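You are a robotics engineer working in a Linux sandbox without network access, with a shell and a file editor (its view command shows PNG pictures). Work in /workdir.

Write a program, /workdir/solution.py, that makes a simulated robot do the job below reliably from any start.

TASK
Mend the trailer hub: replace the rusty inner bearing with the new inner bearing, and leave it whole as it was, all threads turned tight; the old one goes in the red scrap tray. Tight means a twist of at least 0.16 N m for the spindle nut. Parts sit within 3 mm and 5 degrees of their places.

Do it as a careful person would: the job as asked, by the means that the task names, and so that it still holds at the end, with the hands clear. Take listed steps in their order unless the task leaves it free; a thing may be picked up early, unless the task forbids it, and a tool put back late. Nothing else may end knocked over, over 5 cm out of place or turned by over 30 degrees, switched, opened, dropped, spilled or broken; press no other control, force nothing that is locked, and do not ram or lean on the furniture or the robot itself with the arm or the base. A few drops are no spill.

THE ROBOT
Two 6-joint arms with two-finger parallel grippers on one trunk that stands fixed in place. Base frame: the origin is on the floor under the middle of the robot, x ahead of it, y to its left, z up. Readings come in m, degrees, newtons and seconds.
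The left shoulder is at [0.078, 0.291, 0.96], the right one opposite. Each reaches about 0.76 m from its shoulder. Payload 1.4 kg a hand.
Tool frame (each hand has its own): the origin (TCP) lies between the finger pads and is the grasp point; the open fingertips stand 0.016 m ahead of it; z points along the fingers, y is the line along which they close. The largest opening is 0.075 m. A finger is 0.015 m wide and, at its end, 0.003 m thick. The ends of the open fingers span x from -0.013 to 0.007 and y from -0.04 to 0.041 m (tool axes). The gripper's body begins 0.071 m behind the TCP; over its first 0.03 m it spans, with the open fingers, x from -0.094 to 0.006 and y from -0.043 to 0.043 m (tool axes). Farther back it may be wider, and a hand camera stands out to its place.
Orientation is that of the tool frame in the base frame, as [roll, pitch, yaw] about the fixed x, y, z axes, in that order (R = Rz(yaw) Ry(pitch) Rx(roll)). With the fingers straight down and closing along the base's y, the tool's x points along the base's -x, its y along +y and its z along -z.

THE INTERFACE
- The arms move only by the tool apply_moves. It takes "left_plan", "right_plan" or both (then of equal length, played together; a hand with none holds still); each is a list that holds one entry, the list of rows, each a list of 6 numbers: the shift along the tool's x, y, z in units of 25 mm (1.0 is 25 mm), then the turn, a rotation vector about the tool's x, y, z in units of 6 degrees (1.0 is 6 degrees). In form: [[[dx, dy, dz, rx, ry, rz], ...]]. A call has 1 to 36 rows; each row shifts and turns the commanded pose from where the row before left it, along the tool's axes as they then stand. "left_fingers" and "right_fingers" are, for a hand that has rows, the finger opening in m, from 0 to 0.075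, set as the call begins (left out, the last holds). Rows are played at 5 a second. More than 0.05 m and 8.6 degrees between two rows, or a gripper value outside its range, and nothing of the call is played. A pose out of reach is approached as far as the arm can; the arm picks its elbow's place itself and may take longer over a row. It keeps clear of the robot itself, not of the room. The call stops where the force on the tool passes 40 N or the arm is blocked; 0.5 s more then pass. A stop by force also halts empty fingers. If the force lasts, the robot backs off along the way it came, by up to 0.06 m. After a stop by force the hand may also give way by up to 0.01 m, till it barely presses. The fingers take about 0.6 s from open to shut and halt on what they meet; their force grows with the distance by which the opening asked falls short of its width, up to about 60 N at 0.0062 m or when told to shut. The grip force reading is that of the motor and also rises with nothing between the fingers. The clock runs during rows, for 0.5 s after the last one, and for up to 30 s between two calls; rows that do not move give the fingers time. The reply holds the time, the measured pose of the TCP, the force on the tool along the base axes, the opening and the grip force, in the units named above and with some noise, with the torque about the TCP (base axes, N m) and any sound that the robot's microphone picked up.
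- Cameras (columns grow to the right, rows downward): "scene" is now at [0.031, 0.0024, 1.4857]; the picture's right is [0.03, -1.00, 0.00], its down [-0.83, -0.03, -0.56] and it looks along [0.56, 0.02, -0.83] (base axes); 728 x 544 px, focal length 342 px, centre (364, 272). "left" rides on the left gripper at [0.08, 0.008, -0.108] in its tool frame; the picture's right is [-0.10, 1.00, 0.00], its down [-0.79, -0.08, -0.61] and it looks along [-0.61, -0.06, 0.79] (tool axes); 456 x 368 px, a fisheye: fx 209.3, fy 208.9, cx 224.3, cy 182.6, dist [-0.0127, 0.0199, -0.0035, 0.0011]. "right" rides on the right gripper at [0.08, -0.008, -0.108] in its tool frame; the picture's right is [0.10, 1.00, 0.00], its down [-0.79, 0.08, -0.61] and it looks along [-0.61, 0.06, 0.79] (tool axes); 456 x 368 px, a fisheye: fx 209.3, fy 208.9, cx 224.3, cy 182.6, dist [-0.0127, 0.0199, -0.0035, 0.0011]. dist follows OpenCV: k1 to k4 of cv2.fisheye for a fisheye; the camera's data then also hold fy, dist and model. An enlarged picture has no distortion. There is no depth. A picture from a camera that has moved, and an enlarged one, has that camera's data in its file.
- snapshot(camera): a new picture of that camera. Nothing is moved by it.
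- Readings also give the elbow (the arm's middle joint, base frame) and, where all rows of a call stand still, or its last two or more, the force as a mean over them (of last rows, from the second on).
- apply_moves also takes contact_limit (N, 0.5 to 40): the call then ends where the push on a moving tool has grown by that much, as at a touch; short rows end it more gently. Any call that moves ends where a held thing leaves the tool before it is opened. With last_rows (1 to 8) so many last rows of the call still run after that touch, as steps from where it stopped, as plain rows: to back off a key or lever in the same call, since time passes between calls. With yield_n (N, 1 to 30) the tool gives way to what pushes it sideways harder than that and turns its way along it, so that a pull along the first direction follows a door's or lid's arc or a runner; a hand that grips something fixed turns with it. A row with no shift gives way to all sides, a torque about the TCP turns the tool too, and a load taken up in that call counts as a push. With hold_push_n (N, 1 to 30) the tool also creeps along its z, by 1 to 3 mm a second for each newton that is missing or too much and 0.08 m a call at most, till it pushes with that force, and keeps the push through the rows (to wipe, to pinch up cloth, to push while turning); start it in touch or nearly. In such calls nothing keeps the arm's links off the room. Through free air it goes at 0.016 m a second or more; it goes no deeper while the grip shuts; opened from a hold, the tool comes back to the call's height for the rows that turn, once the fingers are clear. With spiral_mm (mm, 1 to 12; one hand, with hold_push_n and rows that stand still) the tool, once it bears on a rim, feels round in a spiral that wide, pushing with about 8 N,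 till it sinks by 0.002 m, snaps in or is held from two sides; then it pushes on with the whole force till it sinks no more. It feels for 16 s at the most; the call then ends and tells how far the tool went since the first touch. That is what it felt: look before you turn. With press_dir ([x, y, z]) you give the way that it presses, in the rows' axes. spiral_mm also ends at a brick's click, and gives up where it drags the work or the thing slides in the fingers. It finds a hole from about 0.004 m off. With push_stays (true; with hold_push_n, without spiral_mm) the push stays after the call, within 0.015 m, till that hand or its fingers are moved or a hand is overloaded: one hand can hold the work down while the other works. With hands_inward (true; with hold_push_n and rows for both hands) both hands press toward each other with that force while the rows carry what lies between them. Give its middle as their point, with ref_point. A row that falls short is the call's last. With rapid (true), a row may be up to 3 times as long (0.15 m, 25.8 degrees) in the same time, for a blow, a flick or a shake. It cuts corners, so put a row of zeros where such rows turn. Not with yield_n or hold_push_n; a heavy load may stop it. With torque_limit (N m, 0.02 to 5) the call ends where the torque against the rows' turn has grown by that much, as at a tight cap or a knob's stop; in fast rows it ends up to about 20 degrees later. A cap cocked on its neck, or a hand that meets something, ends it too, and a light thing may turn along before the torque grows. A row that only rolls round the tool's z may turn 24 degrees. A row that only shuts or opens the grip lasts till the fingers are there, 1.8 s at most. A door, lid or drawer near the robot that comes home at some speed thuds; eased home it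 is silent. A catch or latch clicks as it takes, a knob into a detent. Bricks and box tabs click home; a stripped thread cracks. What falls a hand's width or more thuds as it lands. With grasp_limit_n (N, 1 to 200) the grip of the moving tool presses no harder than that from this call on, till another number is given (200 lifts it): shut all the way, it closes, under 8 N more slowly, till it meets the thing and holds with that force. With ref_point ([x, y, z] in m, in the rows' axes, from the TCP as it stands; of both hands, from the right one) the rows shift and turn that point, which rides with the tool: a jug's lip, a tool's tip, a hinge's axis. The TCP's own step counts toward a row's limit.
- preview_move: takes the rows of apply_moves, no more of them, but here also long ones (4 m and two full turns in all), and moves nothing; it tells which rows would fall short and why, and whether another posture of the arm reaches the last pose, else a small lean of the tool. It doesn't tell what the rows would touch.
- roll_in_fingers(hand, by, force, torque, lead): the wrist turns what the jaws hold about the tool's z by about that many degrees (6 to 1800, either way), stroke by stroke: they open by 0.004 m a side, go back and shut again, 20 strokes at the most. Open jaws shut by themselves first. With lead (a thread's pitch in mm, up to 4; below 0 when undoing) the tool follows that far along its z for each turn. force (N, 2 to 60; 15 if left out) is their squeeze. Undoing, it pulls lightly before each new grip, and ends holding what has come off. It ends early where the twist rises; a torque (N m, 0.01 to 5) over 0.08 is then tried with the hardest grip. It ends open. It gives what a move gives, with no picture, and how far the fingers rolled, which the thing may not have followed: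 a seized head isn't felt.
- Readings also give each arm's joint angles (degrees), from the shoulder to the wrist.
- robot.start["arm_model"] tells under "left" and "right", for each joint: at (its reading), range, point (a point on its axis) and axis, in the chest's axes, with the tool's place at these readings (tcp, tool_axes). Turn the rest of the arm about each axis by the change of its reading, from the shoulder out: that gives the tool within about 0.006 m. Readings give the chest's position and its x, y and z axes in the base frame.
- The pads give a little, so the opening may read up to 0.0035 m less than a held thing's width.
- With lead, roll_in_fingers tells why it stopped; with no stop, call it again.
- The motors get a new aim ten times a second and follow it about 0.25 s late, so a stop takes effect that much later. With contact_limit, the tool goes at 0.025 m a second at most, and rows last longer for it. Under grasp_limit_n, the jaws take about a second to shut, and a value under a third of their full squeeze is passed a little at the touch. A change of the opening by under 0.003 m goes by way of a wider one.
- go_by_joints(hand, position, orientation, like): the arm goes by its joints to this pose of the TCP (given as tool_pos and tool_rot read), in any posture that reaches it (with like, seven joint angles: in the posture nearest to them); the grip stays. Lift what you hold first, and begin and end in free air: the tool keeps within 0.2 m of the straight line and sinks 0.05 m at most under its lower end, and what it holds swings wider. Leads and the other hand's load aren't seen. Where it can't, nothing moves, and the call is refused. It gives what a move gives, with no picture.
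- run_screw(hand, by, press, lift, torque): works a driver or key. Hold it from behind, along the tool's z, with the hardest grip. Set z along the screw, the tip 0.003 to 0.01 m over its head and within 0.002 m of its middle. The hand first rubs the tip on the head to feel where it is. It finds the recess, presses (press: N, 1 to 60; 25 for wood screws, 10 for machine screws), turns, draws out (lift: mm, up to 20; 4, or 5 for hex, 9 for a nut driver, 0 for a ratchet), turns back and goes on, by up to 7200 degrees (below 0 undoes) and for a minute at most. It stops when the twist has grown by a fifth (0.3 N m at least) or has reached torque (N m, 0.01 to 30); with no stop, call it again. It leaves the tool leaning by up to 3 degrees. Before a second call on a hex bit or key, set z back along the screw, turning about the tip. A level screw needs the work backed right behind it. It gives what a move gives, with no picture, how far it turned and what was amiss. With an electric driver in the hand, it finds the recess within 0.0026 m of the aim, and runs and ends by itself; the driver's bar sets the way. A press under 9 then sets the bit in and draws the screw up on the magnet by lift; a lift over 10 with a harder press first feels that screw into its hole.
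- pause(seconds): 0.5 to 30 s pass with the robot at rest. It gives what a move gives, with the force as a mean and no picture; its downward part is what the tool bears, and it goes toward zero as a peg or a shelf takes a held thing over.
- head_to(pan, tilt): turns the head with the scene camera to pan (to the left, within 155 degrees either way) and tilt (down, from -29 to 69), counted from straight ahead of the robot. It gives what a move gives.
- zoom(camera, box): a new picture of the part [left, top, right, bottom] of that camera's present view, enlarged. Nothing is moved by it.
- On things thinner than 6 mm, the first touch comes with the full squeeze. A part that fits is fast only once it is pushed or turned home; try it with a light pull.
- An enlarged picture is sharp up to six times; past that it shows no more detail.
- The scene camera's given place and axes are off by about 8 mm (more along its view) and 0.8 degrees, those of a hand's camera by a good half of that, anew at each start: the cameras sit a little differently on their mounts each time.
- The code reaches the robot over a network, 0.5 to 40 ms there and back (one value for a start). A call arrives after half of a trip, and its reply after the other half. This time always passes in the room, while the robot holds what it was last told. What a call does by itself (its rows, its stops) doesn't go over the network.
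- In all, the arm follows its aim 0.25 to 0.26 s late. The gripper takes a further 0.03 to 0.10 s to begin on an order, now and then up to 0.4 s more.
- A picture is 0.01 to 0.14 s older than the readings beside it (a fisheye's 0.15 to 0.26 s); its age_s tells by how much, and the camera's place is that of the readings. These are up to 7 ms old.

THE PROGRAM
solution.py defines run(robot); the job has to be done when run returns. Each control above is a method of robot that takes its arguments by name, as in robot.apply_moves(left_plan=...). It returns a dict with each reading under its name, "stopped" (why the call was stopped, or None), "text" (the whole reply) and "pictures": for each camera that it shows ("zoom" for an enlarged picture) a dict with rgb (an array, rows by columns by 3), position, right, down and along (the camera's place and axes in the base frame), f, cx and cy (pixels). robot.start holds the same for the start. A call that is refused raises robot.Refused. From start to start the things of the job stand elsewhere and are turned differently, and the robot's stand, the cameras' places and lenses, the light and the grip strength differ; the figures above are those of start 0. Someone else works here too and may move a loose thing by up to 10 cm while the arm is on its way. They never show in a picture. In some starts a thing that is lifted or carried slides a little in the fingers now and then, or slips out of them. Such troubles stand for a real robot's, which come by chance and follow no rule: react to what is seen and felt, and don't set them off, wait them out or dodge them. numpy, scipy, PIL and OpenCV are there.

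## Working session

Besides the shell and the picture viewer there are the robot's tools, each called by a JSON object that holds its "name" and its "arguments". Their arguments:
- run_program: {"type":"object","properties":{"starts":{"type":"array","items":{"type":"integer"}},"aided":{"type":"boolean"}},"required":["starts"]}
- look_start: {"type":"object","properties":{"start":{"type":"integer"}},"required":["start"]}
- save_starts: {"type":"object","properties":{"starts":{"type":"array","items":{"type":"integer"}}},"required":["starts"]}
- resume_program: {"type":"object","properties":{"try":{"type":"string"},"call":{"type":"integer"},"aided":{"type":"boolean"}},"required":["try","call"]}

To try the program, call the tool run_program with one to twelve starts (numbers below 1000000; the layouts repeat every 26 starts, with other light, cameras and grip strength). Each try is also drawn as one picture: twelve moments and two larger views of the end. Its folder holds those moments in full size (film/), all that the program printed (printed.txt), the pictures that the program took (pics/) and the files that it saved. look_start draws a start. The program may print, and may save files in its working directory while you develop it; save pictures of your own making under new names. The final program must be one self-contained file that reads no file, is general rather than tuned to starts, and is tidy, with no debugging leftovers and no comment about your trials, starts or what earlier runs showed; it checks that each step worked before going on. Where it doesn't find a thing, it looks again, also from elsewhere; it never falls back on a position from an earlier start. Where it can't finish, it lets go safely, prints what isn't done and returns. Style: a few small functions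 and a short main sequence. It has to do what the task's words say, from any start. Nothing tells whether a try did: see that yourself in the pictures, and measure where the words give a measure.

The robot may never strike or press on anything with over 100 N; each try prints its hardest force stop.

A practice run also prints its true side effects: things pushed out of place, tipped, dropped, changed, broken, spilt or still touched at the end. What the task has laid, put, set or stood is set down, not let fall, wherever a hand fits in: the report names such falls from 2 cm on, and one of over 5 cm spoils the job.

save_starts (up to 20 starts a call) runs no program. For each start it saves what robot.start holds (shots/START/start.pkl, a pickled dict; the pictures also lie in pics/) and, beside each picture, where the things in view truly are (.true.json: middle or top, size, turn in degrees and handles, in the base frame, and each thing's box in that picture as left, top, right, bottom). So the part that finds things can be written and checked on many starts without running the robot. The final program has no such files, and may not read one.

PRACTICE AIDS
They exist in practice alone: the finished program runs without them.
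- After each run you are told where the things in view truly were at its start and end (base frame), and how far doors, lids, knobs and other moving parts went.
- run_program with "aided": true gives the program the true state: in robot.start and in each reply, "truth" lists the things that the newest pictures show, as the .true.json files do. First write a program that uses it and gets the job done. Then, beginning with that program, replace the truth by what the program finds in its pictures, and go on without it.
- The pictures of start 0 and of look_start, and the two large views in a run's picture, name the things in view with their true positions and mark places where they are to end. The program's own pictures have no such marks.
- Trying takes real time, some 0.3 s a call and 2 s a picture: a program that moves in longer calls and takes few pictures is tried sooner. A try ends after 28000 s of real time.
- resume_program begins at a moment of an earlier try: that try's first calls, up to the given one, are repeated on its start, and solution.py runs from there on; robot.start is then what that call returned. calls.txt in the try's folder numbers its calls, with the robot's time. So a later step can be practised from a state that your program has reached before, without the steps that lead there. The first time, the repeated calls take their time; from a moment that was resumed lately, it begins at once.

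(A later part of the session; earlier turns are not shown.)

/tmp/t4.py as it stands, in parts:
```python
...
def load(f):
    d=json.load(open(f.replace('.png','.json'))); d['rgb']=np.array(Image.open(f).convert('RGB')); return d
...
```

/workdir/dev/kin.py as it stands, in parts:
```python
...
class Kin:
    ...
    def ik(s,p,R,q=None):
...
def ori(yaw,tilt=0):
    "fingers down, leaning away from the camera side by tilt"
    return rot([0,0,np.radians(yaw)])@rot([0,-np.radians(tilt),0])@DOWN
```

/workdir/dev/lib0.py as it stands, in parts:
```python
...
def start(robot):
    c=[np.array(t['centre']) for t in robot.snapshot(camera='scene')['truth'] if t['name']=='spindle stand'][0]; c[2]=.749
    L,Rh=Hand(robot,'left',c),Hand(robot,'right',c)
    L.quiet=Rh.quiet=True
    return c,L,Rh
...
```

```bash
cd /workdir && cat src/e_job.py src/f_main.py dev/hooks.py dev/exp13.py
```

```text
# ---------------------------------------------------------------- taking and putting

SHOULDERS = {'left': vec(.078, .291), 'right': vec(.078, -.291)}
CLEAR = .135  # empty fingers pass over everything at this height


def on_spindle(pose):
    return np.linalg.norm(pose[0][:2]) < .012


def bearing_to(arm, point):
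    """The hand's heading in which the arm reaches a point best."""
    return heading(point[:2] - arm.offset[:2] - SHOULDERS[arm.side])


def lean_for(arm, points, yaw=None):
    """How far the fingers must lean for the arm to reach all these points."""
    needs = [(215 * (np.linalg.norm(p[:2] - arm.offset[:2] - SHOULDERS[arm.side]) - .44) + 60 * p[2])
             / np.cos(np.radians(0 if yaw is None else yaw - bearing_to(arm, p))) for p in points]
    return max(14, max(needs) + 1)


def facing(part, pose, yaw):
    """The same place of a part, with its x axis as near a heading as its symmetry allows."""
    turn = yaw - heading(pose[1][:, 0])
    if part.symmetry:
        turn -= wrap(turn, part.symmetry)
    return pose[0], pose[1] @ about_z(turn)


def travel(arm, pose, depth, **how):
    """Move the empty hand up, over everything and down to a pose."""
    top = max(CLEAR + depth, pose[0][2])
    arm.go(at_height(arm.pose, max(top, arm.pose[0][2])), at_height(pose, top), pose, step=.04, **how)


def sight(arm, part, reach, spin=0):
    """Look for a part near where it was last seen, and note its pose."""
    arm.look()
    view = arm.close_up(part.pose[0], 1.15 * part.radius + reach)
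    pose, score = seek(view, part, part.pose, vec(reach, reach, .001), spin=spin)
    if score > .45:
        part.pose = pose
    return score > .45


def feel(arm):
    """See how the held part lies in the fingers."""
    arm.look()
    view = arm.close_up(arm.pose[0], 1.15 * arm.part.radius + .008)
    pose, score = seek(view, arm.part, arm.pose, vec(.008, 0, .008), lean=12)
    if score > .4:
        arm.hold = compose(inverse(arm.tool), pose)
    return score > .4


def near(arm, goal, tolerance):
    return (abs((goal[0] - arm.pose[0]) @ goal[1]) < tolerance).all() and angle(goal[1][:, 2], arm.pose[1][:, 2]) < 1.5


def upright(pose):
    return pose[0], about_z(heading(pose[1][:, 0]))


def take(arm, part, lean, yaw):
    opening = min(.075, part.width + .018)
    arm.hold = grasp(part.depth, lean)
    part.pose = facing(part, part.pose, yaw)
    travel(arm, raised(part.pose, .03), part.depth, fingers=opening)
    if not sight(arm, part, .015, spin=(part.symmetry or 0) / 2):
        raise Trouble(f'the {part.name} is not to be seen')
    part.pose = facing(part, part.pose, yaw)
    for _ in range(3):
        arm.go(raised(upright(part.pose), .01))
        sight(arm, part, .004)
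        for _ in range(4):
            arm.go(upright(part.pose), step=.01)
            if sight(arm, part, .003) and near(arm, upright(part.pose), vec(.002, .0025, .001)):
                break
        arm.fingers(0, grasp_limit_n=part.squeeze)
        if -.002 < arm.width - part.width < .001:
            arm.part = part
            feel(arm)
            return
        arm.fingers(opening)
    raise Trouble(f'no grip on the {part.name}')


def settle(arm, goal, tolerance):
    for _ in range(4):
        feel(arm)
        if near(arm, goal, tolerance):
            return True
        arm.go(goal)
    return False


def lower(arm, z, force):
    """Go straight down until the part bears on something; returns how far above z it then is."""
    arm.go(at_height(arm.pose, z - .006), step=.005, rest=0, contact_limit=force)
    feel(arm)
    return arm.pose[0][2] - z


def release(arm):
    part, arm.part = arm.part, None
    part.pose = arm.pose
    arm.fingers(min(.075, part.width + .018))
    sight(arm, part, .004)


def take_off(arm, part, spot):
    """Take a part off the spindle and set it down at a spot."""
    spot = spot + UP * part.height
    top = UP * (SPINDLE_TOP + .007 + part.height)
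    yaw = 0 if part.symmetry == 90 else bearing_to(arm, top)
    take(arm, part, lean_for(arm, [top - UP * part.depth, spot], 0 if part.symmetry == 90 else None), yaw)
    axes = upright(arm.pose)[1]
    arm.go((UP * (arm.pose[0][2] + .012), axes), step=.004)
    arm.go((top, axes), step=.02)
    feel(arm)
    there = axes if part.symmetry == 90 else about_z(bearing_to(arm, spot))
    arm.go((top + vec(0, np.sign(spot[1]) * .11, 0), axes), raised((spot, there), .03 if spot[1] < 0 else .012))
    feel(arm)
    lower(arm, spot[2], 4)
    release(arm)


def put_on(arm, part, press=4):
    top = UP * (SPINDLE_TOP + .007 + part.height)
    take(arm, part, lean_for(arm, [top - UP * part.depth, part.pose[0] - UP * part.depth], 0 if part.symmetry == 90 else None),
         0 if part.symmetry == 90 else bearing_to(arm, part.pose[0]))
    axes = about_z(0 if part.symmetry == 90 else bearing_to(arm, top))
    arm.go(raised(arm.pose, .03 if arm.pose[0][1] < 0 else .015), step=.01)
    feel(arm)
    arm.go((top + vec(0, np.sign(arm.pose[0][1]) * .11, 0), axes), (top, axes))
    settle(arm, (top, axes), vec(.001, .001, .003))
    gap = lower(arm, part.seat, 4)
    return gap


# ---------------------------------------------------------------- the job

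PARKING = dict(cap=vec(-.035, .275, 0), lock=vec(-.13, .255, 0), nut=vec(-.13, .18, 0), outer=vec(-.13, .10, 0), hub=vec(0, .16, 0))


class Scene:
    """The head camera's view of the board."""

    def __init__(self, robot):
        self.robot = robot
        robot.head_to(pan=10, tilt=58)
        self.look()

    def look(self):
        data = self.robot.snapshot(camera='scene')['pictures']['scene']
        given = camera_pose(data)
        self.view = View(data, given)
        self.view.pose = given[0] - find_board(self.view), given[1]
        if locate(self.view, np.repeat([.015, .02], 3), (8, 4, 2)) < 100:
            raise Trouble('the board is not to be seen')
        self.origin = compose(given, inverse(self.view.pose))[0]

    def close_up(self, point):
        limit = vec(*self.view.colour.shape[1::-1])
        middle = np.clip(self.view.pixels(point), limit / 8, limit * 7 / 8)
        box = [int(v) for v in (*(middle - limit / 8), *(middle + limit / 8))]
        return View(self.robot.zoom(camera='scene', box=box)['pictures']['zoom'], self.view.pose)


def stand_aside(arm):
    arm.hold = grasp(0, 0)
    height = 1.02
    home = vec(.3, .42 if arm.side == 'left' else -.38, height) + arm.offset
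    arm.go(at_height(arm.pose, max(home[2], arm.pose[0][2])), (home, LEVEL), step=.045, fingers=.075)


def get_ready(arm, origin):
    arm.offset = -origin
    arm.hold = grasp(0, 10)
    spot = vec(-.06, .22, .13)
    arm.go((spot, LEVEL), step=.045, fingers=.075)
    if not arm.look(first=True):
        raise Trouble('the hand camera does not find the board')
    arm.go((spot - UP * .03, LEVEL))
    if not (arm.look() and arm.calibrate()):
        raise Trouble('the hand camera does not find the fingers')


# ======================= dev hooks
import pickle, time as _time
np.set_printoptions(precision=1, suppress=True, linewidth=220)
_LOG=open('log.txt','a'); REC=[]; DEV=dict(t=0,truth={},c=None,n=0)
def log(*a): print(f"{DEV['t']:6.1f}",*a,file=_LOG,flush=True)
TRUE={'dust cap':('tall dust cap',.026),'nut lock':('red nut lock',.006),'spindle nut':('spindle nut',.0065),'outer bearing and washer':('gold thrust washer',.002),
      'washer':('gold thrust washer',.002),'outer bearing':('small outer bearing',.0095),
      'hub':('four stud aluminum hub',.020),'rusty bearing':('rusty inner bearing',.009),'new bearing':('new inner bearing',.009)}
class Spy:
    def __init__(s,robot): s._r=robot; s.start=robot.start; s.Refused=robot.Refused; s._see(robot.start)
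    def _see(s,r):
        DEV['t']=r.get('t',DEV['t'])
        for t in r.get('truth') or []:
            DEV['truth'][t['name']]=t
            if t['name']=='spindle stand': DEV['c']=vec(*t['centre'][:2],.749)
    def __getattr__(s,k):
        f=getattr(s._r,k)
        def g(**kw):
            r=f(**kw); DEV['n']+=1; s._see(r)
            if r.get('heard'): log('   HEARD',r['heard'])
            if r.get('stopped'): log('   STOP',r['stopped'][:150])
            return r
        return g
def truep(name):
    n,dz=TRUE.get(name,(None,0)); t=DEV['truth'].get(n)
    return None if t is None or DEV['c'] is None else (vec(*t['centre'])-DEV['c']+UP*dz,t['yaw'],t['tilt'])
def ps(pose): return f"{pose[0]*1000} yaw {heading(pose[1][:,0]):.0f} tilt {pose[1][:2,2]*57.3}"
_play=Arm.play
def play(s,rows,fingers=None,**kw):
    try: return _play(s,rows,fingers,**kw)
    finally:
        r=s.reply; h=s.side
        log(f"#{DEV['n']} {h[0]} {len(rows)}r",ps(s.pose),'lag',(s.read[0]-s.command[0])*1000,'F',vec(*r[h+'_wrist_force']),'Tz',r[h+'_wrist_torque'][2],'w',s.width,r[h+'_grasp_force'],kw or '')
Arm.play=play
_look=Arm.look
def look(s,*a,**k):
    p0=s.tool; ok=_look(s,*a,**k); p1=s.tool
    DEV['look']=f"look {'' if ok else 'FAILED'} {(p1[0]-p0[0])*1000} {np.degrees(rotvec(p1[1]@p0[1].T))}"
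    if not ok or k: log('     ',DEV['look'])
    return ok
Arm.look=look
_seek=seek
def seek(view,part,pose,*a,**k):
    t0=_time.time(); out=_seek(view,part,pose,*a,**k); t=truep(part.name)
    log('      see',part.name[:9],'%.2f'%out[1],ps(out[0]),'|',DEV.pop('look',''),'' if t is None else f"| err {(out[0][0]-t[0])*1000} y{t[1]} t{t[2]}",'%.1fs'%(_time.time()-t0))
    REC.append(dict(n=DEV['n'],data=view.data,cam=view.pose,part=part.name,guess=pose,args=a,kw=k,out=out,true=t))
    return out
def save(): pickle.dump(REC,open('rec.pkl','wb'))
def state(name,*things): pickle.dump(things,open(name+'.pkl','wb')); log('STATE',name,'at call',DEV['n'])
def resume(robot,origin,cal):
    L=Arm(robot,'left'); L.offset=-origin; L.eye=nudged(L.eye,np.r_[vec(*cal[:3])/1000,np.radians(cal[3:])]); L.look(first=True); return L
def run(robot):
    robot=Spy(robot); robot.start=dict(robot.start); r=robot.snapshot(camera='left'); robot.start['pictures']=r['pictures']
    try:
        L=resume(robot,vec(.54,.115,.749),[1.6,-2.9,-5.1,.3,0,-.4]); P=make_parts()
        log(robot.preview_move(left_plan=[[[0,0,1,0,0,0],[-8,0,0,0,0,0]]]))
        for k in('cap','lock','nut','outer'):
            t=truep(P[k].name); P[k].pose=(t[0],LEVEL)
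        P['new'].pose=(truep('new bearing')[0],LEVEL)
        take_off(L,P['hub'],PARKING['hub'])
        take_off(L,P['old'],vec(-.105,-.29,.004))
        for k in('new','hub','outer'):
            log('PUT',k,put_on(L,P[k])); release(L)
    except Trouble as e: log('TROUBLE',e)
    finally: save()
```

```bash
cd /workdir && ls runs/019_start6 runs/019_start6/film | head -60; tail -70 runs/019_start6/calls.txt | cut -c1-300 | head -30; head -2 runs/019_start6/log.txt
```

```text
runs/019_start6:
calls.txt
film
film.png
log.txt
pics
printed.txt
rec.pkl
solution.py

runs/019_start6/film:
00_327s.png
01_327s.png
02_347s.png
03_347s.png
04_347s.png
05_365s.png
06_365s.png
07_385s.png
08_385s.png
09_385s.png
10_395s.png
11_395s.png
332 353.2 s apply_moves
333 353.2 s snapshot
334 353.3 s zoom
335 355.0 s apply_moves
336 356.5 s apply_moves
337 356.6 s snapshot
338 356.7 s zoom
339 360.0 s apply_moves
340 360.0 s snapshot
341 360.1 s zoom
342 361.9 s apply_moves
343 361.9 s snapshot
344 362.0 s zoom
345 363.1 s apply_moves
346 363.1 s snapshot
347 363.2 s zoom
348 365.4 s apply_moves
349 365.4 s snapshot
350 365.5 s zoom
351 366.7 s apply_moves
352 366.8 s snapshot
353 366.9 s zoom
354 368.1 s apply_moves
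355 368.1 s snapshot
356 368.2 s zoom
357 369.2 s apply_moves
358 369.2 s snapshot
359 369.3 s zoom
360 370.3 s apply_moves
361 370.3 s snapshot
 327.4       look  [-2.5  2.5 -0.3] [ 2.1  0.2 -5.2]
 327.4 {'stopped': None, 'text': "left hand would fall short: row 2 (row 2: the arm can't take that pose from this posture; short by 0.162 m and 0.0 degrees; no clear posture reaches the last pose from here)", 'left hand would fall short': "row 2 (row 2: the arm can't take that pose from this posture; short by 0.162 m and 0.0 degrees; no clear posture reaches the last pose from here)", 'truth': [{'name': 'new inner bearing', 'centre': [0.496, -0.043, 0.758], 'size': [0.045, 0.045, 0.018], 'yaw': 50.0, 'tilt': 0, 'foot_top_z': [0.749, 0.767]}, {'name': 'four stud aluminum hub', 'centre': [0.539, 0.115, 0.805], 'size': [0.132, 0.132, 0.066], 'yaw': -90.0, 'tilt': 0, 'foot_top_z': [0.772, 0.838]}, {'name': 'small outer bearing', 'centre': [0.39, 0.175, 0.758], 'size': [0.041, 0.041, 0.019], 'yaw': -91.0, 'tilt': 0, 'foot_top_z': [0.749, 0.768]}, {'name': 'gold thrust washer', 'centre': [0.391, 0.175, 0.77], 'size': [0.038, 0.038, 0.004], 'yaw': -90.0, 'tilt': 0, 'foot_top_z': [0.768, 0.772]}, {'name': 'spindle nut', 'centre': [0.395, 0.312, 0.755], 'size': [0.035, 0.03, 0.013], 'yaw': 30.0, 'tilt': 0, 'foot_top_z': [0.749, 0.762]}, {'name': 'red nut lock', 'centre': [0.397, 0.385, 0.755], 'size': [0.027, 0.027, 0.012], 'yaw': -90.0, 'tilt': 0, 'foot_top_z': [0.749, 0.761]}, {'name': 'tall dust cap', 'centre': [0.562, 0.402, 0.776], 'size': [0.055, 0.055, 0.054], 'yaw': -90.0, 'tilt': 0, 'foot_top_z': [0.749, 0.803]}, {'name': 'rusty inner bearing', 'centre': [0.539, 0.115, 0.79], 'size': [0.045, 0.045, 0.018], 'yaw': -90.0, 'tilt': 0, 'foot_top_z': [0.781, 0.799]}, {'name': 'scrap',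 'top': [0.435, -0.175, 0.753], 'size': [0.124, 0.094], 'yaw': -90.0}, {'name': 'spindle stand', 'centre': [0.54, 0.115, 0.805], 'size': [0.15, 0.15, 0.112], 'yaw': -90.0, 'tilt': 0, 'foot_top_z': [0.749, 0.861]}, {'name': 'hub job board', 'centre': [0.505, 0.115, 0.748], 'size': [0.8, 0.33, 0.017], 'yaw': -90.0, 'tilt': 0, 'foot_top_z': [0.74, 0.757]}, {'name': 'red scrap tray', 'centre': [0.435, -0.175, 0.761], 'size': [0.13, 0.1, 0.025], 'yaw': -90.0, 'tilt': 0, 'foot_top_z': [0.749, 0.774]}, {'name': 'hub leaflet', 'centre': [0.807, 0.207, 0.873], 'size': [0.42, 0.193, 0.265], 'yaw': -85.0, 'tilt': 0, 'foot_top_z': [0.74, 1.005]}], 'pictures': {}}
```

View /workdir/runs/019_start6/film.png

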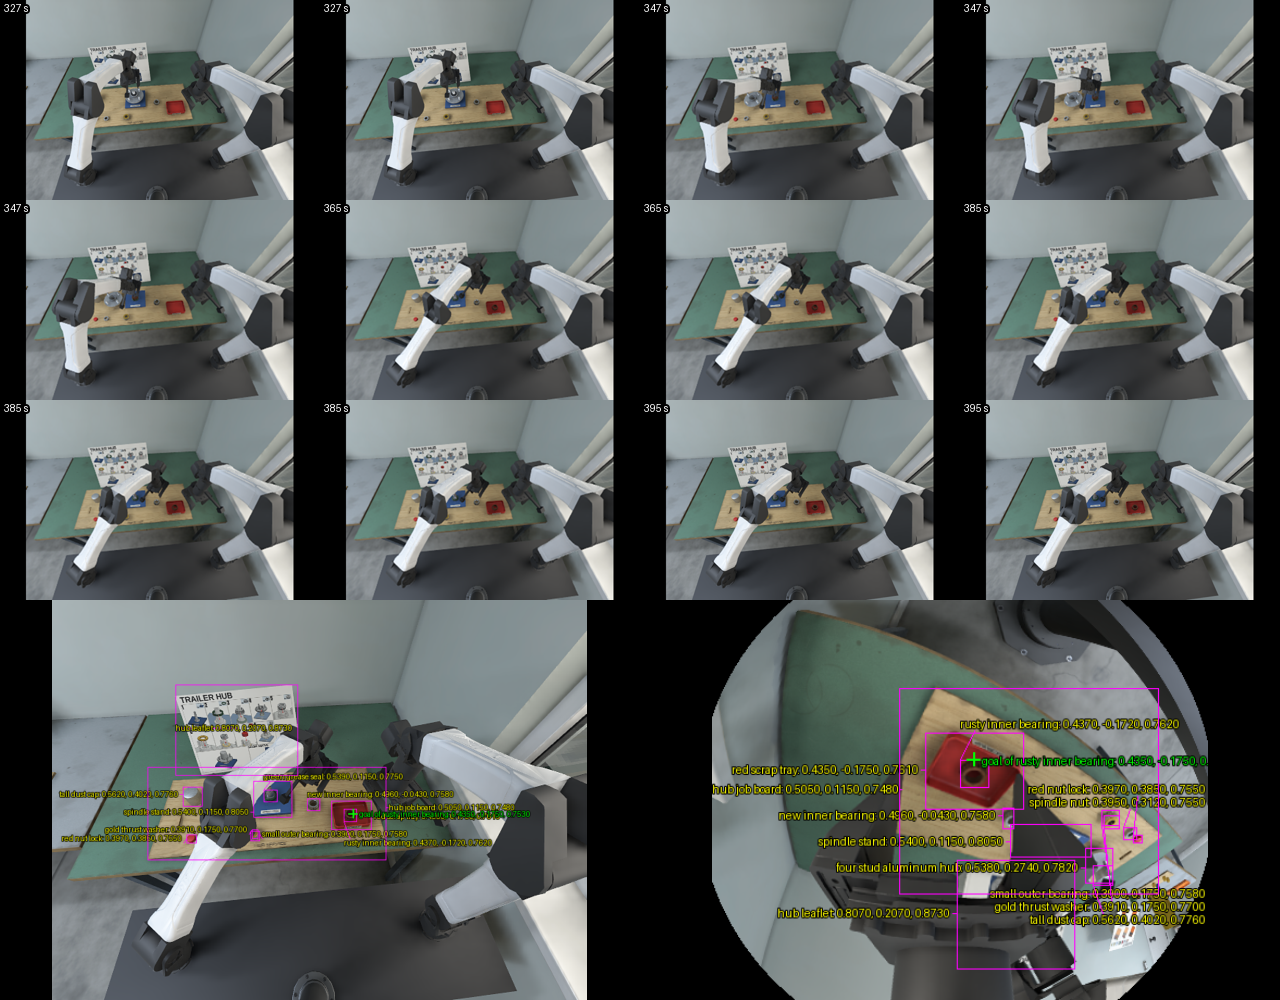

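```bash
cd /workdir && grep -n "class Swing" -A60 dev/lib0.py | head -120; cat dev/kin.py | head -80; ls dev; grep -l Swing dev/exp*.py
```

```text
182:class Swing:
183-    def __init__(s,L,lo,hi,z,tilt):
184-        s.L,s.lo,s.hi,s.tilt=L,lo,hi,tilt; s.a=np.linspace(lo,hi,5); C=[]
185-        for a in s.a:
186-            L.quiet=True; R=ori(a,tilt); L.move(tcp_for(O,z,R),R); L.look(); C.append(np.r_[L.dp,rotvec(L.dR)])
187-        s.fit=np.polyfit(s.a,C,2); log('swing',*[(c[:3]-C[0][:3])*1000 for c in C])
188-    def pose(s,a,z):
189-        c=np.polyval(s.fit,a); R=ori(a,s.tilt); s.L.dp,s.L.dR=c[:3],rot(c[3:])
190-        return tcp_for(O,z,R)-c[:3],rot(c[3:]).T@R
191-    def turn(s,a0,a1,z0,z1,per=8,**kw):
192-        L=s.L; n=int(np.ceil(abs(a1-a0)/per)) or 1; rows=[]
193-        for i in range(1,n+1):
194-            g=s.pose(a0+(a1-a0)*i/n,z0+(z1-z0)*i/n); rows+=rows_to(*L.cmd,*g,ang=8.5); L.cmd=g
195-        L.aim=ori(a1,s.tilt)
196-        return L.play(rows+[[0]*6],**kw)
197-def start(robot):
198-    c=[np.array(t['centre']) for t in robot.snapshot(camera='scene')['truth'] if t['name']=='spindle stand'][0]; c[2]=.749
199-    L,Rh=Hand(robot,'left',c),Hand(robot,'right',c)
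200-    L.quiet=Rh.quiet=True
201-    return c,L,Rh
202-def nut(robot):
203-    return [(t['foot_top_z'][0],t['centre'][2],t['yaw'],t['tilt']) for t in robot.snapshot(camera='left')['truth'] if t['name']=='spindle nut']
204-def resume(robot,c,cal):
205-    L,Rh=Hand(robot,'left',c),Hand(robot,'right',c); L.quiet=Rh.quiet=True
206-    L.eye=L.eye+np.array(cal[:3])/1000; L.eyeR=rot(np.radians(cal[3:]))@L.eyeR; L.look()
207-    return L,Rh
208-def side(Rh,X,size=110):
209-    Rh.quiet=True; Rh.look(); Rh.zoom(X,size)
210-def save(): pickle.dump(KEEP,open('keep.pkl','wb'))
import numpy as np
from scipy.spatial.transform import Rotation as Rot
def rot(v): return Rot.from_rotvec(v).as_matrix()
def rotvec(R): return Rot.from_matrix(R).as_rotvec()
J=[0,1,3,4,5,6]
class Kin:
    def __init__(s, start, hand):
        m=start['arm_model'][hand]
        s.at=np.radians(np.array(m['at'])[J]); s.range=np.radians(np.array(m['range'])[J])
        C=np.array(start['chest axes']).T; c=np.array(start['chest position'])
        s.pt=np.array(m['point'])[J]@C.T+c; s.ax=np.array(m['axis'])[J]@C.T
        s.ax/=np.linalg.norm(s.ax,axis=1)[:,None]
        s.tcp=C@np.array(m['tcp'])+c; s.R=Rot.from_matrix(C@np.array(m['tool_axes']).T).as_matrix()
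    def fk(s,q):
        R=np.eye(3); t=np.zeros(3); P=[];A=[]
        for p,a,d in zip(s.pt,s.ax,q-s.at):
            P.append(R@p+t); A.append(R@a)
            r=rot(a*d); t=t+R@(p-r@p); R=R@r
        p=R@s.tcp+t; P=np.array(P);A=np.array(A)
        return p,R@s.R,np.vstack([np.cross(A,p-P).T,A.T])
    def ik(s,p,R,q=None):
        q=(s.at if q is None else q).copy()
        for i in range(100):
            pp,RR,Jm=s.fk(q); e=np.r_[p-pp,rotvec(R@RR.T)]
            if np.abs(e).max()<1e-5: break
            W=np.diag([1,1,1,.3,.3,.3]); A=W@Jm
            dq=np.linalg.solve(A.T@A+1e-5*np.eye(6),A.T@W@e)
            q=np.clip(q+dq*min(1,.3/np.abs(dq).max()),s.range[:,0],s.range[:,1])
        return q,np.linalg.norm(e[:3])+.3*np.linalg.norm(e[3:])
DOWN=np.diag([-1.,1,-1])
def ori(yaw,tilt=0):
    "fingers down, leaning away from the camera side by tilt"
    return rot([0,0,np.radians(yaw)])@rot([0,-np.radians(tilt),0])@DOWN
exp1.py
exp10.py
exp11.py
exp12.py
exp13.py
exp2.py
exp3.py
exp4.py
exp5.py
exp6.py
exp7.py
exp8.py
exp9.py
fit0.py
hooks.py
kin.py
lib0.py
mont.py
prof.py
vis.py
dev/exp7.py
```

```bash
cd /workdir && cat runs/015_start6/log.txt | cut -c1-230 | head -120
```

```text
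217.1 servo 0 p [ -3.6   0.5 143.5] err [-1.1 -1.   1.3] [-0.8  0.9 -0.1]
220.8 servo 1 p [ -5.4   0.3 115.5] err [-2.8 -1.1 -0.7] [-0.6  0.5 -0.2]
222.5 l p [ -5.3   1.  114.6] lag [-2.1 -0.6 -0.6] F [ 3.1 -1.2  1.3] [0.0, 0.03, -0.01] w 0.0295 29.3  
  look [85, 108] p [ -4.8   1.8 114.8] rot [-0.3  0.6  0. ]
224.5 l p [ -6.7   1.7 142.4] lag [-1.9 -0.1 -2.4] F [ 2.8 -0.1 -0.4] [0.0, 0.0, 0.04] w 0.0295 29.6  
  look [75, 125] p [ -6.7   0.9 142.8] rot [-0.2  0.9  0.1]
    T new inner bearing [0.496, -0.043, 0.758] [0.045, 0.045, 0.018] yaw 50.0 tilt 0 [0.749, 0.767]
    T four stud aluminum hub [0.539, 0.115, 0.805] [0.132, 0.132, 0.066] yaw -90.0 tilt 0 [0.772, 0.838]
    T small outer bearing [0.539, 0.115, 0.825] [0.041, 0.041, 0.019] yaw -90.0 tilt 0 [0.816, 0.835]
    T gold thrust washer [0.539, 0.115, 0.837] [0.038, 0.038, 0.004] yaw -90.0 tilt 0 [0.835, 0.839]
    T spindle nut [0.538, 0.114, 0.88] [0.035, 0.03, 0.013] yaw 30.0 tilt 0 [0.873, 0.886]
    T tall dust cap [0.562, 0.402, 0.776] [0.055, 0.055, 0.054] yaw -90.0 tilt 0 [0.749, 0.803]
231.3 servo 0 p [-148.7  197.6   25.3] err [-6.1 -3.9 -2.5] [-0.5  1.1 -0.1]
233.2 l p [-148.5  198.    18.7] lag [0. 0. 0.] F [-0.1 -0.6  1.9] [0.06, -0.01, 0.04] w 0.0295 29.1 stopped in row 6 (le 
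  look [7, 107] p [-147.4  201.6   16.6] rot [-0.7  0.9 -0.2]
234.8 l p [-148.5  200.3   16.8] lag [-1.1 -1.3  0.2] F [-1.3 -0.9  1.8] [0.02, 0.05, 0.01] w 0.0453 0.1  
    T spindle nut [0.394, 0.312, 0.755] [0.035, 0.03, 0.013] yaw 30.0 tilt 0 [0.749, 0.762]
    T red nut lock [0.397, 0.385, 0.755] [0.027, 0.027, 0.012] yaw -90.0 tilt 0 [0.749, 0.761]
245.8 servo 0 p [ -1.9  -1.3 140.4] err [ 1.  -1.3 -1.8] [ 0.5  0.  -0.1]
249.5 servo 1 p [  2.3   0.3 105.9] err [3.3 0.3 1.8] [ 0.  -0.4  0.2]
251.9 l p [ 13.5  -2.4 107.6] lag [14.3 -2.4  3.5] F [ 4.5 -1.   1.8] [0.04, 0.03, 0.01] w 0.0 15.7  
253.1 l p [  4.1  -0.3 104.8] lag [ 4.9 -0.3  0.7] F [-3.6  1.3  0.4] [-0.01, -0.03, 0.05] w 0.0515 0.2  
256.4 servo 1 p [  0.4   0.6 101.4] err [ 1.4  0.6 -1.2] [ 0.2 -0.   0.2]
258.8 l p [ 14.2  -1.  106.2] lag [15.5 -1.1  3.7] F [ 6.  -0.2  0.5] [-0.01, 0.02, -0.01] w 0.0 33.4  
260.0 l p [  3.5  -0.1 101.7] lag [ 4.8 -0.2 -0.8] F [ 1.8 -0.8 -0.2] [0.01, -0.05, 0.03] w 0.0517 0.0  
263.3 servo 1 p [  1.5   0.6 100.9] err [ 2.5  0.6 -0.2] [ 0.  -0.4  0.2]
264.5 l p [ 0.5  1.4 99.7] lag [ 1.7  1.2 -1.1] F [-1.3  0.2 -0.9] [0.02, -0.05, 0.02] w 0.0396 26.1  
265.5 l p [  1.1  -0.2 101.2] lag [ 2.3 -0.4  0.4] F [-2.3  1.9 -0.3] [0.0, 0.01, -0.01] w 0.0517 0.1  
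268.8 servo 1 p [  0.6  -0.2 100.7] err [ 1.6 -0.2 -1.4] [ 0.1 -0.   0.1]
271.4 l p [ 13.9  -1.7 105.3] lag [15.1 -1.1  3.5] F [1.4 0.1 0.6] [0.03, -0.06, 0.03] w 0.0007 0.3  
272.7 l p [  3.6   0.5 102.1] lag [4.8 1.1 0.3] F [ 0.9 -0.7 -0.5] [0.02, -0.01, 0.02] w 0.0524 0.1  
  look [82, 95] p [  3.9   1.8 102.2] rot [ 0.5 -0.8  0.3]
275.3 l p [  6.3   2.2 142.8] lag [2.4 0.4 0.6] F [-2.7  0.4 -0.8] [0.0, -0.04, -0.03] w 0.0524 0.0  
  look [47, 111] p [  6.1  -0.  143.2] rot [ 0.  -0.4  0. ]
    T small outer bearing [0.539, 0.115, 0.825] [0.041, 0.041, 0.019] yaw -81.0 tilt 0 [0.816, 0.835]
    T gold thrust washer [0.539, 0.115, 0.837] [0.038, 0.038, 0.004] yaw -79.0 tilt 0 [0.835, 0.839]
281.6 servo 0 p [-142.   131.1   25.2] err [ 1.   1.1 -1.1] [0.1 0.5 0.2]
283.5 l p [-141.4  131.2   18.4] lag [0. 0. 0.] F [0.2 0.7 1.9] [0.01, 0.05, 0.01] w 0.0524 0.0 stopped in row 6 (le 
  look [0, 117] p [-140.9  130.7   18.1] rot [0.  0.  0.3]
284.9 l p [-140.9  130.7   18.1] lag [0. 0. 0.] F [0.4 0.9 1.7] [-0.01, 0.02, 0.01] w 0.0524 0.2  
295.5 servo 0 p [ -3.4  -1.8 141.6] err [-0.5 -1.8 -0.7] [ 0.1 -0.3 -0.2]
297.9 servo 1 p [-2.6 -0.1 95.2] err [ 0.3 -0.1 -0.1] [-0.  -0.1  0.2]
299.4 l p [ 3.9 -1.2 96. ] lag [ 6.7 -1.5  0.6] F [-1.4  0.6 -0.7] [0.04, -0.07, 0.04] w 0.0372 26.1  
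300.3 l p [-1.4  0.4 93.3] lag [ 1.4  0.1 -2.1] F [ 1.8 -0.4 -0.6] [0.02, -0.06, 0.03] w 0.0552 0.1  
303.8 servo 1 p [-3.4  1.9 91.4] err [-0.5  1.9 -2.4] [ 0.3 -0.1  0.3]
305.2 l p [-3.1  0.7 92.2] lag [ 0.   0.7 -1.6] F [ 3.3 -1.9  0. ] [0.09, -0.02, 0.05] w 0.0491 29.2  
306.4 l p [-3.6  0.2 92.9] lag [-0.5  0.2 -0.9] F [-0.8  0.8 -0.6] [0.01, 0.03, 0.01] w 0.055 0.1  
307.4 servo 0 p [-3.1 -0.  94.1] err [-0.2 -0.  -0.7] [-0.2 -0.4  0.2]
308.8 l p [-3.1  0.5 94.8] lag [-0.1  0.8 -0.2] F [ 1.1 -0.6  3.5] [0.04, 0.0, 0.0] w 0.0403 28.4  
  look [81, 96] p [-3.4  0.3 95.3] rot [-0.  -0.3  0. ]
312.0 l p [ -4.7   0.5 153.3] lag [-1.3  0.2 -2. ] F [-1.5  0.3 -1.6] [-0.04, -0.07, -0.02] w 0.0403 29.1  
  look [68, 110] p [ -2.    0.6 152.8] rot [-0.1  0.6 -0.2]
    T small outer bearing [0.538, 0.116, 0.883] [0.041, 0.041, 0.019] yaw -83.0 tilt 0 [0.873, 0.893]
    T gold thrust washer [0.539, 0.115, 0.895] [0.038, 0.038, 0.004] yaw -80.0 tilt 0 [0.892, 0.897]
    T rusty inner bearing [0.539, 0.115, 0.79] [0.045, 0.045, 0.018] yaw -90.0 tilt 0 [0.781, 0.799]
318.2 servo 0 p [-144.3   59.8   35.8] err [-1.3 -0.2 -0.4] [-0.1  1.  -0.1]
320.1 l p [-145.    60.2   27.8] lag [0. 0. 0.] F [-2.3  0.9  1.8] [-0.02, -0.01, 0.0] w 0.0403 29.1 stopped in row 7 (le 
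  look [19, 124] p [-144.2   61.5   28.1] rot [ 0.2  0.6 -0. ]
321.7 l p [-144.3   61.6   27.7] lag [-0.1  0.1 -0.4] F [ 0.9 -0.3 -0.5] [-0.02, 0.05, 0.0] w 0.0552 0.0  
    T small outer bearing [0.394, 0.176, 0.758] [0.041, 0.041, 0.019] yaw -82.0 tilt 0 [0.749, 0.768]
    T gold thrust washer [0.395, 0.176, 0.77] [0.038, 0.038, 0.004] yaw -79.0 tilt 0 [0.768, 0.772]
331.7 servo 0 p [ -2.4   0.9 143.5] err [0.5 0.9 1.2] [-0.3 -0.8  0.1]
```

```bash
cd /workdir && cat dev/exp7.py; ls runs; cat runs/014_start6/log.txt | cut -c1-200 | tail -120
```

```text
def run(robot):
    c,L,Rh=start(robot)
    Rh.move(V(.33,-.25,.95)-c,ori(20,10))
    L.move(V(-.06,.22,.10),ori(0,10))
    calibrate(L)
    R=ori(0,22)
    L.move(V(-.06,.2,.17),R)
    take(L,O,.098,R,.075,.04)
    park(L,V(.03,.29),.031,R,.075,.18)
    take(L,O,.106,R,.045,.02)
    park(L,V(-.14,.27),.002,R,.045,.15)
    L.quiet=True; L.move(tcp_for(O,.12,R),R)
    S=Swing(L,-90,30,.118,25)
    z=.094; S.turn(30,-90,.118,.118); S.turn(-90,-90,.118,z)
    for k in range(30):
        L.quiet=True; L.grip(0,n=1,grasp_limit_n=20); w=L.width; assert w>.028; L.quiet=k%4!=0 and k<20
        S.turn(-90,30,z,z+.002/3); z+=.002/3
        n=nut(robot)
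        if k%2==0 or k>18: log(k,w,n)
        if n and n[0][0]>.855:
            L.quiet=False; L.shift(V(0,0,.008),step=.002,contact_limit=5); log(nut(robot))
            if not L.r['stopped']: break
        L.quiet=True; L.grip(.045,n=1); S.turn(30,-90,z,z)
    L.shift(V(0,0,.015)); L.look(); L.zoom(V(0,0,.1),100); L.zoom(L.p,100)
    pickle.dump(KEEP,open('keep.pkl','wb'))
001_start0
004_start0
005_start0
005_start1
005_start5
006_start0
007_start1
008_start1
009_start1
010_start0
011_start0
012_start0
013_start0
014_start6
015_start6
016_start6
017_start6
018_start6
019_start6
calib left [ 1.6 -2.9 -5.1] [ 0.3 -0.  -0.4]
14.7 servo 1 p [ -3.   -0.7 156. ] err [-0.1 -0.7  0.7] [ 0.1 -0.3  0.4]
19.5 servo 2 p [ -2.5  -1.8 116. ] err [ 0.4 -1.8  0.7] [-0.2 -0.2 -0. ]
22.1 l p [ -3.   -1.7 115. ] lag [-0.3 -1.9 -0.3] F [-2.6  1.1  0. ] [-0.1, -0.04, 0.0] w 0.0543 29.9  
30.4 servo 0 p [ 25.8 288.   52.6] err [-1.2 -2.  -3.6] [-0.1  0.6  0.3]
31.8 l p [ 26.1 288.6  49.1] lag [0. 0. 0.] F [ 0.4 -0.4 -1.4] [-0.01, -0.02, 0.0] w 0.0543 30.3 stopped in row 4 (le 
  look [15, 65] p [ 26.4 289.8  47.8] rot [-0.3 -0.2 -0.2]
33.5 l p [ 28.6 289.9  49.4] lag [2.2 0.1 1.6] F [-2.7 -0.6  0.1] [0.03, 0.01, -0.01] w 0.075 0.0  
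    T new inner bearing [0.496, -0.043, 0.758] [0.045, 0.045, 0.018] yaw 50.0 tilt 0 [0.749, 0.767]
    T four stud aluminum hub [0.539, 0.115, 0.805] [0.132, 0.132, 0.066] yaw -90.0 tilt 0 [0.772, 0.838]
    T small outer bearing [0.539, 0.115, 0.825] [0.041, 0.041, 0.019] yaw -90.0 tilt 0 [0.816, 0.835]
    T gold thrust washer [0.539, 0.115, 0.837] [0.038, 0.038, 0.004] yaw -90.0 tilt 0 [0.835, 0.839]
    T tall dust cap [0.562, 0.402, 0.776] [0.055, 0.055, 0.054] yaw -90.0 tilt 0 [0.749, 0.803]
42.7 servo 1 p [ -1.5   0.9 144.2] err [1.5 0.9 1. ] [ 0.4 -0.4 -0.2]
47.4 servo 2 p [ -1.4   1.9 123.5] err [1.5 1.9 0.2] [-0.1 -0.2 -0.1]
50.0 l p [ -2.2   0.2 124.8] lag [ 0.6 -0.4  1.3] F [-1.7  1.3  0.3] [-0.03, -0.05, -0.01] w 0.026 29.3  {'heard': 'pop'}
57.6 servo 0 p [-142.7  274.    25.7] err [ 0.3  4.  -1.5] [-0.2  0.2 -0. ]
59.9 l p [-141.3  273.4   16. ] lag [0. 0. 0.] F [0.4 0.2 0.9] [-0.02, 0.01, -0.02] w 0.026 29.2 stopped in row 8 (le 
  look [18, 95] p [-141.1  273.4   16.9] rot [-0.1 -0.  -0.1]
61.5 l p [-141.1  273.5   16.9] lag [0.  0.1 0. ] F [ 1.3  0.4 -0.9] [0.01, -0.01, 0.01] w 0.0449 0.0  
    T spindle nut [0.54, 0.115, 0.846] [0.035, 0.03, 0.013] yaw -90.0 tilt 0 [0.84, 0.853]
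    T red nut lock [0.397, 0.385, 0.755] [0.027, 0.027, 0.012] yaw -90.0 tilt 0 [0.749, 0.761]
swing [0. 0. 0.] [-1.3  2.9 -0.3] [-6.3  3.  -2. ] [-9.1  2.9 -2.1] [-7.   1.7 -1.9]
89.2 l p [ -1.6  -1.6 110.8] lag [ 1.7  0.3 -1.1] F [-4.5  1.6 -1.2] [0.03, 0.02, -0.02] w 0.0297 19.2  
0 0.0297 [(0.84, 0.847, 29.0, 0)]
2 0.0297 [(0.841, 0.848, -91.0, 0)]
129.3 l p [ -1.   -1.7 113.1] lag [ 2.3  0.2 -1.5] F [ 5.3 -1.4  0.1] [0.05, 0.14, -0.04] w 0.0297 19.7  
4 0.0297 [(0.842, 0.849, 149.0, 0)]
6 0.0297 [(0.843, 0.85, 29.0, 0)]
169.5 l p [ -0.3  -1.6 115.3] lag [ 3.   0.3 -1.9] F [-4.9  4.9 -5. ] [-0.18, -0.04, -0.1] w 0.0297 18.7  
8 0.0297 [(0.844, 0.851, -90.0, 0)]
10 0.0295 [(0.845, 0.852, 150.0, 0)]
209.8 l p [ -0.4  -1.4 121.4] lag [2.9 0.5 1.5] F [-4.6  4.  -0.8] [-0.05, -0.01, -0.05] w 0.0295 17.7  
12 0.0295 [(0.849, 0.856, 30.0, 1)]
14 0.0295 [(0.849, 0.856, -90.0, 1)]
250.0 l p [  1.1  -1.4 125.7] lag [4.4 0.5 3.1] F [2.6 0.8 0.8] [0.03, 0.02, 0.0] w 0.0293 17.6  
16 0.0293 [(0.849, 0.856, 149.0, 1)]
18 0.0293 [(0.848, 0.855, 30.0, 1)]
19 0.0293 [(0.85, 0.858, 149.0, 2)]
ABORT 288.2 stopped in row 7 (left hand): the held thing left the tool; the commanded pose is now the measured one [-0.  -0.   0.1]
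```

```bash
cd /workdir && cat > /tmp/k.py <<'E'
import sys,pickle,json,glob; sys.path.insert(0,'dev')
from kin import *
np.set_printoptions(precision=0,suppress=True,linewidth=200)
st=pickle.load(open('shots/0/start.pkl','rb')); K=Kin(st,'left')
print(np.degrees(K.range).T, np.degrees(K.at))
P=dict(cap=(-.035,.275,.031),lock=(-.13,.255,.002),nut=(-.13,.18,.003),outer=(-.13,.10,.012),hub=(0,.16,.037),sp=(0,0,.1))
for sx,sy in((.44,.065),(.44,.165),(.54,.115)):
  for k,p in P.items():
    p=np.array(p)+[sx,sy,.749]; d=p[:2]-[.078,.291]; yaw=np.degrees(np.arctan2(d[1],d[0])) if k!='hub' else 0
    out=[]
    for lean in(10,20,30):
        R=ori(yaw,lean); q,e=K.ik(p-R@[.0065,0,.016],R); out.append(f'{lean}: {np.degrees(q)} e{e*1000:.0f}')
    print(sx,sy,k,'d %.3f'%np.linalg.norm(d),*out)
for s in range(26):
    T={t['name']:t for t in json.load(open(glob.glob(f'shots/{s}/pics/*scene.true.json')[0]))['things']} if 0 else None
f=glob.glob('shots/0/pics/*scene*true.json')[0]; print(f); print(open(f).read()[:400])
E
python3 /tmp/k.py
```

```text
[[-148.  -88.    2.  -88.    2. -118.]
 [ 173.  118.  175.   88.  178.  118.]] [27.  9. 84. 87. 90. 27.]
0.44 0.065 cap d 0.331 10: [ -7.  29. 111.  30.  90.   2.] e0 20: [ -7.  22. 123.  15.  91.   2.] e0 30: [ -6.  16. 135.  -1.  91.   2.] e0
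0.44 0.065 lock d 0.234 10: [ -5.  18. 138.  14.  90.   2.] e0 20: [ -4.  11. 149.  -0.  91.   3.] e0 30: [ -4.   7. 160. -16.  92.   3.] e0
0.44 0.065 nut d 0.237 10: [ 12.  19. 137.  15.  90.   1.] e0 20: [ 12.  12. 148.   1.  90.   1.] e0 30: [ 13.   7. 159. -16.  91.   1.] e0
0.44 0.065 outer d 0.264 10: [ 28.  21. 129.  20.  90.  -0.] e0 20: [ 28.  14. 140.   5.  90.  -0.] e0 30: [ 28.   9. 152. -11.  90.  -0.] e0
0.44 0.065 hub d 0.368 10: [11. 36. 98. 36. 92. 11.] e0 20: [ 12.  28. 112.  21.  94.  11.] e0 30: [ 13.  22. 124.   4.  96.  11.] e0
0.44 0.065 sp d 0.427 10: [32. 44. 69. 57. 90. -0.] e0 20: [32. 33. 87. 39. 90. -0.] e0 30: [ 32.  25. 103.  22.  90.  -0.] e0
0.44 0.165 cap d 0.359 10: [-22.  34. 103.  33.  90.   2.] e0 20: [-22.  26. 117.  17.  91.   2.] e0 30: [-22.  20. 129.   1.  91.   2.] e0
0.44 0.165 lock d 0.265 10: [-26.  22. 131.  17.  91.   3.] e0 20: [-25.  16. 143.   2.  91.   3.] e0 30: [-25.  11. 154. -15.  92.   4.] e0
0.44 0.165 nut d 0.238 10: [-10.  18. 137.  15.  90.   3.] e0 20: [-10.  11. 148.   0.  91.   3.] e0 30: [-10.   7. 159. -16.  92.   3.] e0
0.44 0.165 outer d 0.233 10: [  8.  16. 137.  17.  90.   1.] e0 20: [  8.   9. 148.   3.  91.   2.] e0 30: [  8.   4. 159. -12.  91.   2.] e0
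0.44 0.165 hub d 0.364 10: [ -4.  35. 100.  35.  89.  -4.] e0 20: [ -4.  27. 114.  19.  89.  -4.] e0 30: [ -4.  21. 126.   3.  88.  -4.] e0
0.44 0.165 sp d 0.383 10: [20. 34. 86. 50. 90.  0.] e0 20: [ 20.  24. 101.  35.  90.   0.] e0 30: [ 20.  17. 115.  19.  90.   0.] e0
0.54 0.115 cap d 0.438 10: [-11.  50.  74.  46.  90.   2.] e0 20: [-11.  41.  92.  27.  91.   2.] e0 30: [-11.  34. 107.   9.  91.   2.] e0
0.54 0.115 lock d 0.341 10: [-11.  35. 110.  26.  90.   2.] e0 20: [-11.  28. 122.   9.  91.   2.] e0 30: [-11.  23. 134.  -8.  91.   2.] e0
0.54 0.115 nut d 0.332 10: [  1.  34. 112.  25.  90.   1.] e0 20: [  1.  27. 124.   9.  91.   1.] e0 30: [  1.  22. 136.  -8.  91.   2.] e0
0.54 0.115 outer d 0.341 10: [ 14.  34. 108.  28.  90.   1.] e0 20: [ 14.  27. 121.  12.  90.   1.] e0 30: [ 14.  22. 133.  -5.  90.   1.] e0
0.54 0.115 hub d 0.462 10: [ 3. 57. 60. 53. 91.  3.] e0 20: [ 3. 46. 81. 33. 91.  3.] e0 30: [ 3. 38. 98. 14. 92.  3.] e0
0.54 0.115 sp d 0.494 10: [21. 71. 19. 80. 90.  0.] e10 20: [21. 50. 58. 51. 90.  0.] e0 30: [21. 39. 80. 31. 90.  0.] e0
shots/0/pics/000_scene.true.json
{"time_s": 0.0, "things": [{"name": "new inner bearing", "centre": [0.492, -0.052, 0.758], "size": [0.045, 0.045, 0.018], "yaw": 95.0, "tilt": 0, "foot_top_z": [0.749, 0.767], "box": [387, 273, 405, 291]}, {"name": "four stud aluminum hub", "centre": [0.54, 0.115, 0.805], "size": [0.132, 0.132, 0.066], "yaw": -90.0, "tilt": 0, "foot_top_z": [0.772, 0.838], "box": [305, 231, 355, 277]}, {"name": "t
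```

```bash
cd /workdir && cat > /tmp/l.py <<'E'
import json,glob,numpy as np
np.set_printoptions(precision=3,suppress=True,linewidth=200)
for s in range(26):
    T={t['name']:t for t in json.load(open(f'shots/{s}/pics/000_scene.true.json'))['things']}
    c=np.array(T['spindle stand']['centre'][:2]); o=f'{s:2d} {c}'
    for n in('new inner bearing','red scrap tray','hub leaflet'):
        if n in T:
            p=np.array(T[n]['centre'][:2]); o+=f" | {n[:4]} {p-c} y{T[n]['yaw']:.0f} dL {np.linalg.norm(p-[.078,.291]):.3f}"
        else: o+=' | -'
    print(o,[k for k in T if k not in('new inner bearing','red scrap tray','hub leaflet','spindle stand','four stud aluminum hub','tall dust cap','hub job board','scrap')],T['four stud aluminum hub']['yaw'])
E
python3 /tmp/l.py
```

```text
 0 [0.54  0.115] | new  [-0.048 -0.167] y95 dL 0.538 | red  [-0.105 -0.29 ] y-90 dL 0.587 | - [] -90.0
 1 [0.49  0.115] | new  [ 0.068 -0.199] y45 dL 0.609 | red  [-0.083 -0.203] y77 dL 0.502 | - [] -90.0
 2 [0.44  0.115] | new  [ 0.072 -0.157] y-12 dL 0.547 | red  [-0.105 -0.29 ] y-90 dL 0.532 | - [] -90.0
 3 [0.54  0.165] | new  [-0.084 -0.157] y-29 dL 0.472 | red  [-0.105 -0.29 ] y-90 dL 0.548 | - [] -90.0
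 4 [0.49  0.115] | new  [ 0.062 -0.16 ] y-136 dL 0.581 | red  [-0.085 -0.227] y132 dL 0.519 | - [] -90.0
 5 [0.54  0.165] | new  [-0.111 -0.134] y49 dL 0.437 | red  [ 0.026 -0.213] y178 dL 0.594 | - [] -90.0
 6 [0.54  0.115] | new  [-0.044 -0.158] y50 dL 0.535 | red  [-0.105 -0.29 ] y-90 dL 0.587 | - [] -90.0
 7 [0.54  0.165] | new  [ 0.067 -0.121] y90 dL 0.584 | red  [-0.105 -0.29 ] y-90 dL 0.548 | - [] -90.0
 8 [0.49  0.165] | new  [ 0.011 -0.153] y78 dL 0.507 | red  [-0.114 -0.178] y-165 dL 0.426 | - [] -90.0
 9 [0.49  0.115] | new  [ 0.062 -0.149] y123 dL 0.575 | red  [-0.105 -0.29 ] y-90 dL 0.558 | - [] -90.0
10 [0.49  0.165] | new  [-0.003 -0.254] y-177 dL 0.558 | red  [-0.105 -0.29 ] y-90 dL 0.517 | - [] -90.0Traceback (most recent call last):
  File "/tmp/l.py", line 5, in <module>
    c=np.array(T['spindle stand']['centre'][:2]); o=f'{s:2d} {c}'
               ~^^^^^^^^^^^^^^^^^
KeyError: 'spindle stand'
```

```bash
cd /workdir && cat > /tmp/l.py <<'E'
import json,glob,numpy as np
np.set_printoptions(precision=3,suppress=True,linewidth=200)
for s in range(26):
    T={t['name']:t for f in glob.glob(f'shots/{s}/pics/*.true.json') for t in json.load(open(f))['things']}
    c=np.array(T['spindle stand']['centre'][:2]) if 'spindle stand' in T else np.array(T['hub job board']['centre'][:2])+[.035,0]; o=f'{s:2d} {c}'
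    for n in('new inner bearing','red scrap tray','hub leaflet'):
        if n in T:
            p=np.array(T[n]['centre'][:2]); o+=f" | {n[:4]} {p-c} y{T[n]['yaw']:.0f} dL {np.linalg.norm(p-[.078,.291]):.3f}"
        else: o+=' | -'
    print(o,[k for k in T if k not in('new inner bearing','red scrap tray','hub leaflet','spindle stand','four stud aluminum hub','tall dust cap','hub job board','scrap')],T.get('four stud aluminum hub',{}).get('yaw'))
E
python3 /tmp/l.py
```

```text
 0 [0.54  0.115] | new  [-0.048 -0.167] y95 dL 0.538 | red  [-0.105 -0.29 ] y-90 dL 0.587 | - [] -90.0
 1 [0.49  0.115] | new  [ 0.068 -0.199] y45 dL 0.609 | red  [-0.083 -0.203] y77 dL 0.502 | - [] -90.0
 2 [0.44  0.115] | new  [ 0.072 -0.157] y-12 dL 0.547 | red  [-0.105 -0.29 ] y-90 dL 0.532 | - [] -90.0
 3 [0.54  0.165] | new  [-0.084 -0.157] y-29 dL 0.472 | red  [-0.105 -0.29 ] y-90 dL 0.548 | - [] -90.0
 4 [0.49  0.115] | new  [ 0.062 -0.16 ] y-136 dL 0.581 | red  [-0.085 -0.227] y132 dL 0.519 | - [] -90.0
 5 [0.54  0.165] | new  [-0.111 -0.134] y49 dL 0.437 | red  [ 0.026 -0.213] y178 dL 0.594 | - [] -90.0
 6 [0.54  0.115] | new  [-0.044 -0.158] y50 dL 0.535 | red  [-0.105 -0.29 ] y-90 dL 0.587 | - [] -90.0
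 7 [0.54  0.165] | new  [ 0.067 -0.121] y90 dL 0.584 | red  [-0.105 -0.29 ] y-90 dL 0.548 | - [] -90.0
 8 [0.49  0.165] | new  [ 0.011 -0.153] y78 dL 0.507 | red  [-0.114 -0.178] y-165 dL 0.426 | - [] -90.0
 9 [0.49  0.115] | new  [ 0.062 -0.149] y123 dL 0.575 | red  [-0.105 -0.29 ] y-90 dL 0.558 | - [] -90.0
10 [0.49  0.165] | new  [-0.003 -0.254] y-177 dL 0.558 | red  [-0.105 -0.29 ] y-90 dL 0.517 | - [] -90.0Traceback (most recent call last):
  File "/tmp/l.py", line 5, in <module>
    c=np.array(T['spindle stand']['centre'][:2]) if 'spindle stand' in T else np.array(T['hub job board']['centre'][:2])+[.035,0]; o=f'{s:2d} {c}'
                                                                                       ~^^^^^^^^^^^^^^^^^
KeyError: 'hub job board'
```

```bash
cd /workdir && ls shots shots/11 shots/11/pics shots/12/pics; cat shots/11/pics/*.true.json | cut -c1-600
```

```text
shots:
0
1
10
11
12
13
14
15
16
17
18
19
2
20
21
22
23
24
25
3
4
5
6
7
8
9

shots/11:
pics
start.pkl

shots/11/pics:
000_left.json
000_left.png
000_left.true.json
000_right.json
000_right.png
000_right.true.json
000_scene.json
000_scene.png
000_scene.true.json

shots/12/pics:
000_left.json
000_left.png
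000_left.true.json
000_right.json
000_right.png
000_right.true.json
000_scene.json
000_scene.png
000_scene.true.json
{"time_s": 0.0, "things": [{"name": "new inner bearing", "centre": [0.579, -0.043, 0.758], "size": [0.045, 0.045, 0.018], "yaw": -5.0, "tilt": 0, "foot_top_z": [0.749, 0.767], "box": [56, 201, 69, 214]}, {"name": "four stud aluminum hub", "centre": [0.54, 0.165, 0.805], "size": [0.132, 0.132, 0.066], "yaw": -90.0, "tilt": 0, "foot_top_z": [0.772, 0.838], "box": [77, 195, 123, 235]}, {"name": "tall dust cap", "centre": [0.54, 0.165, 0.843], "size": [0.055, 0.055, 0.054], "yaw": -90.0, "tilt": 0, "foot_top_z": [0.816, 0.87], "box": [82, 210, 109, 241]}, {"name": "scrap", "top": [0.435, -0.125, 0
```

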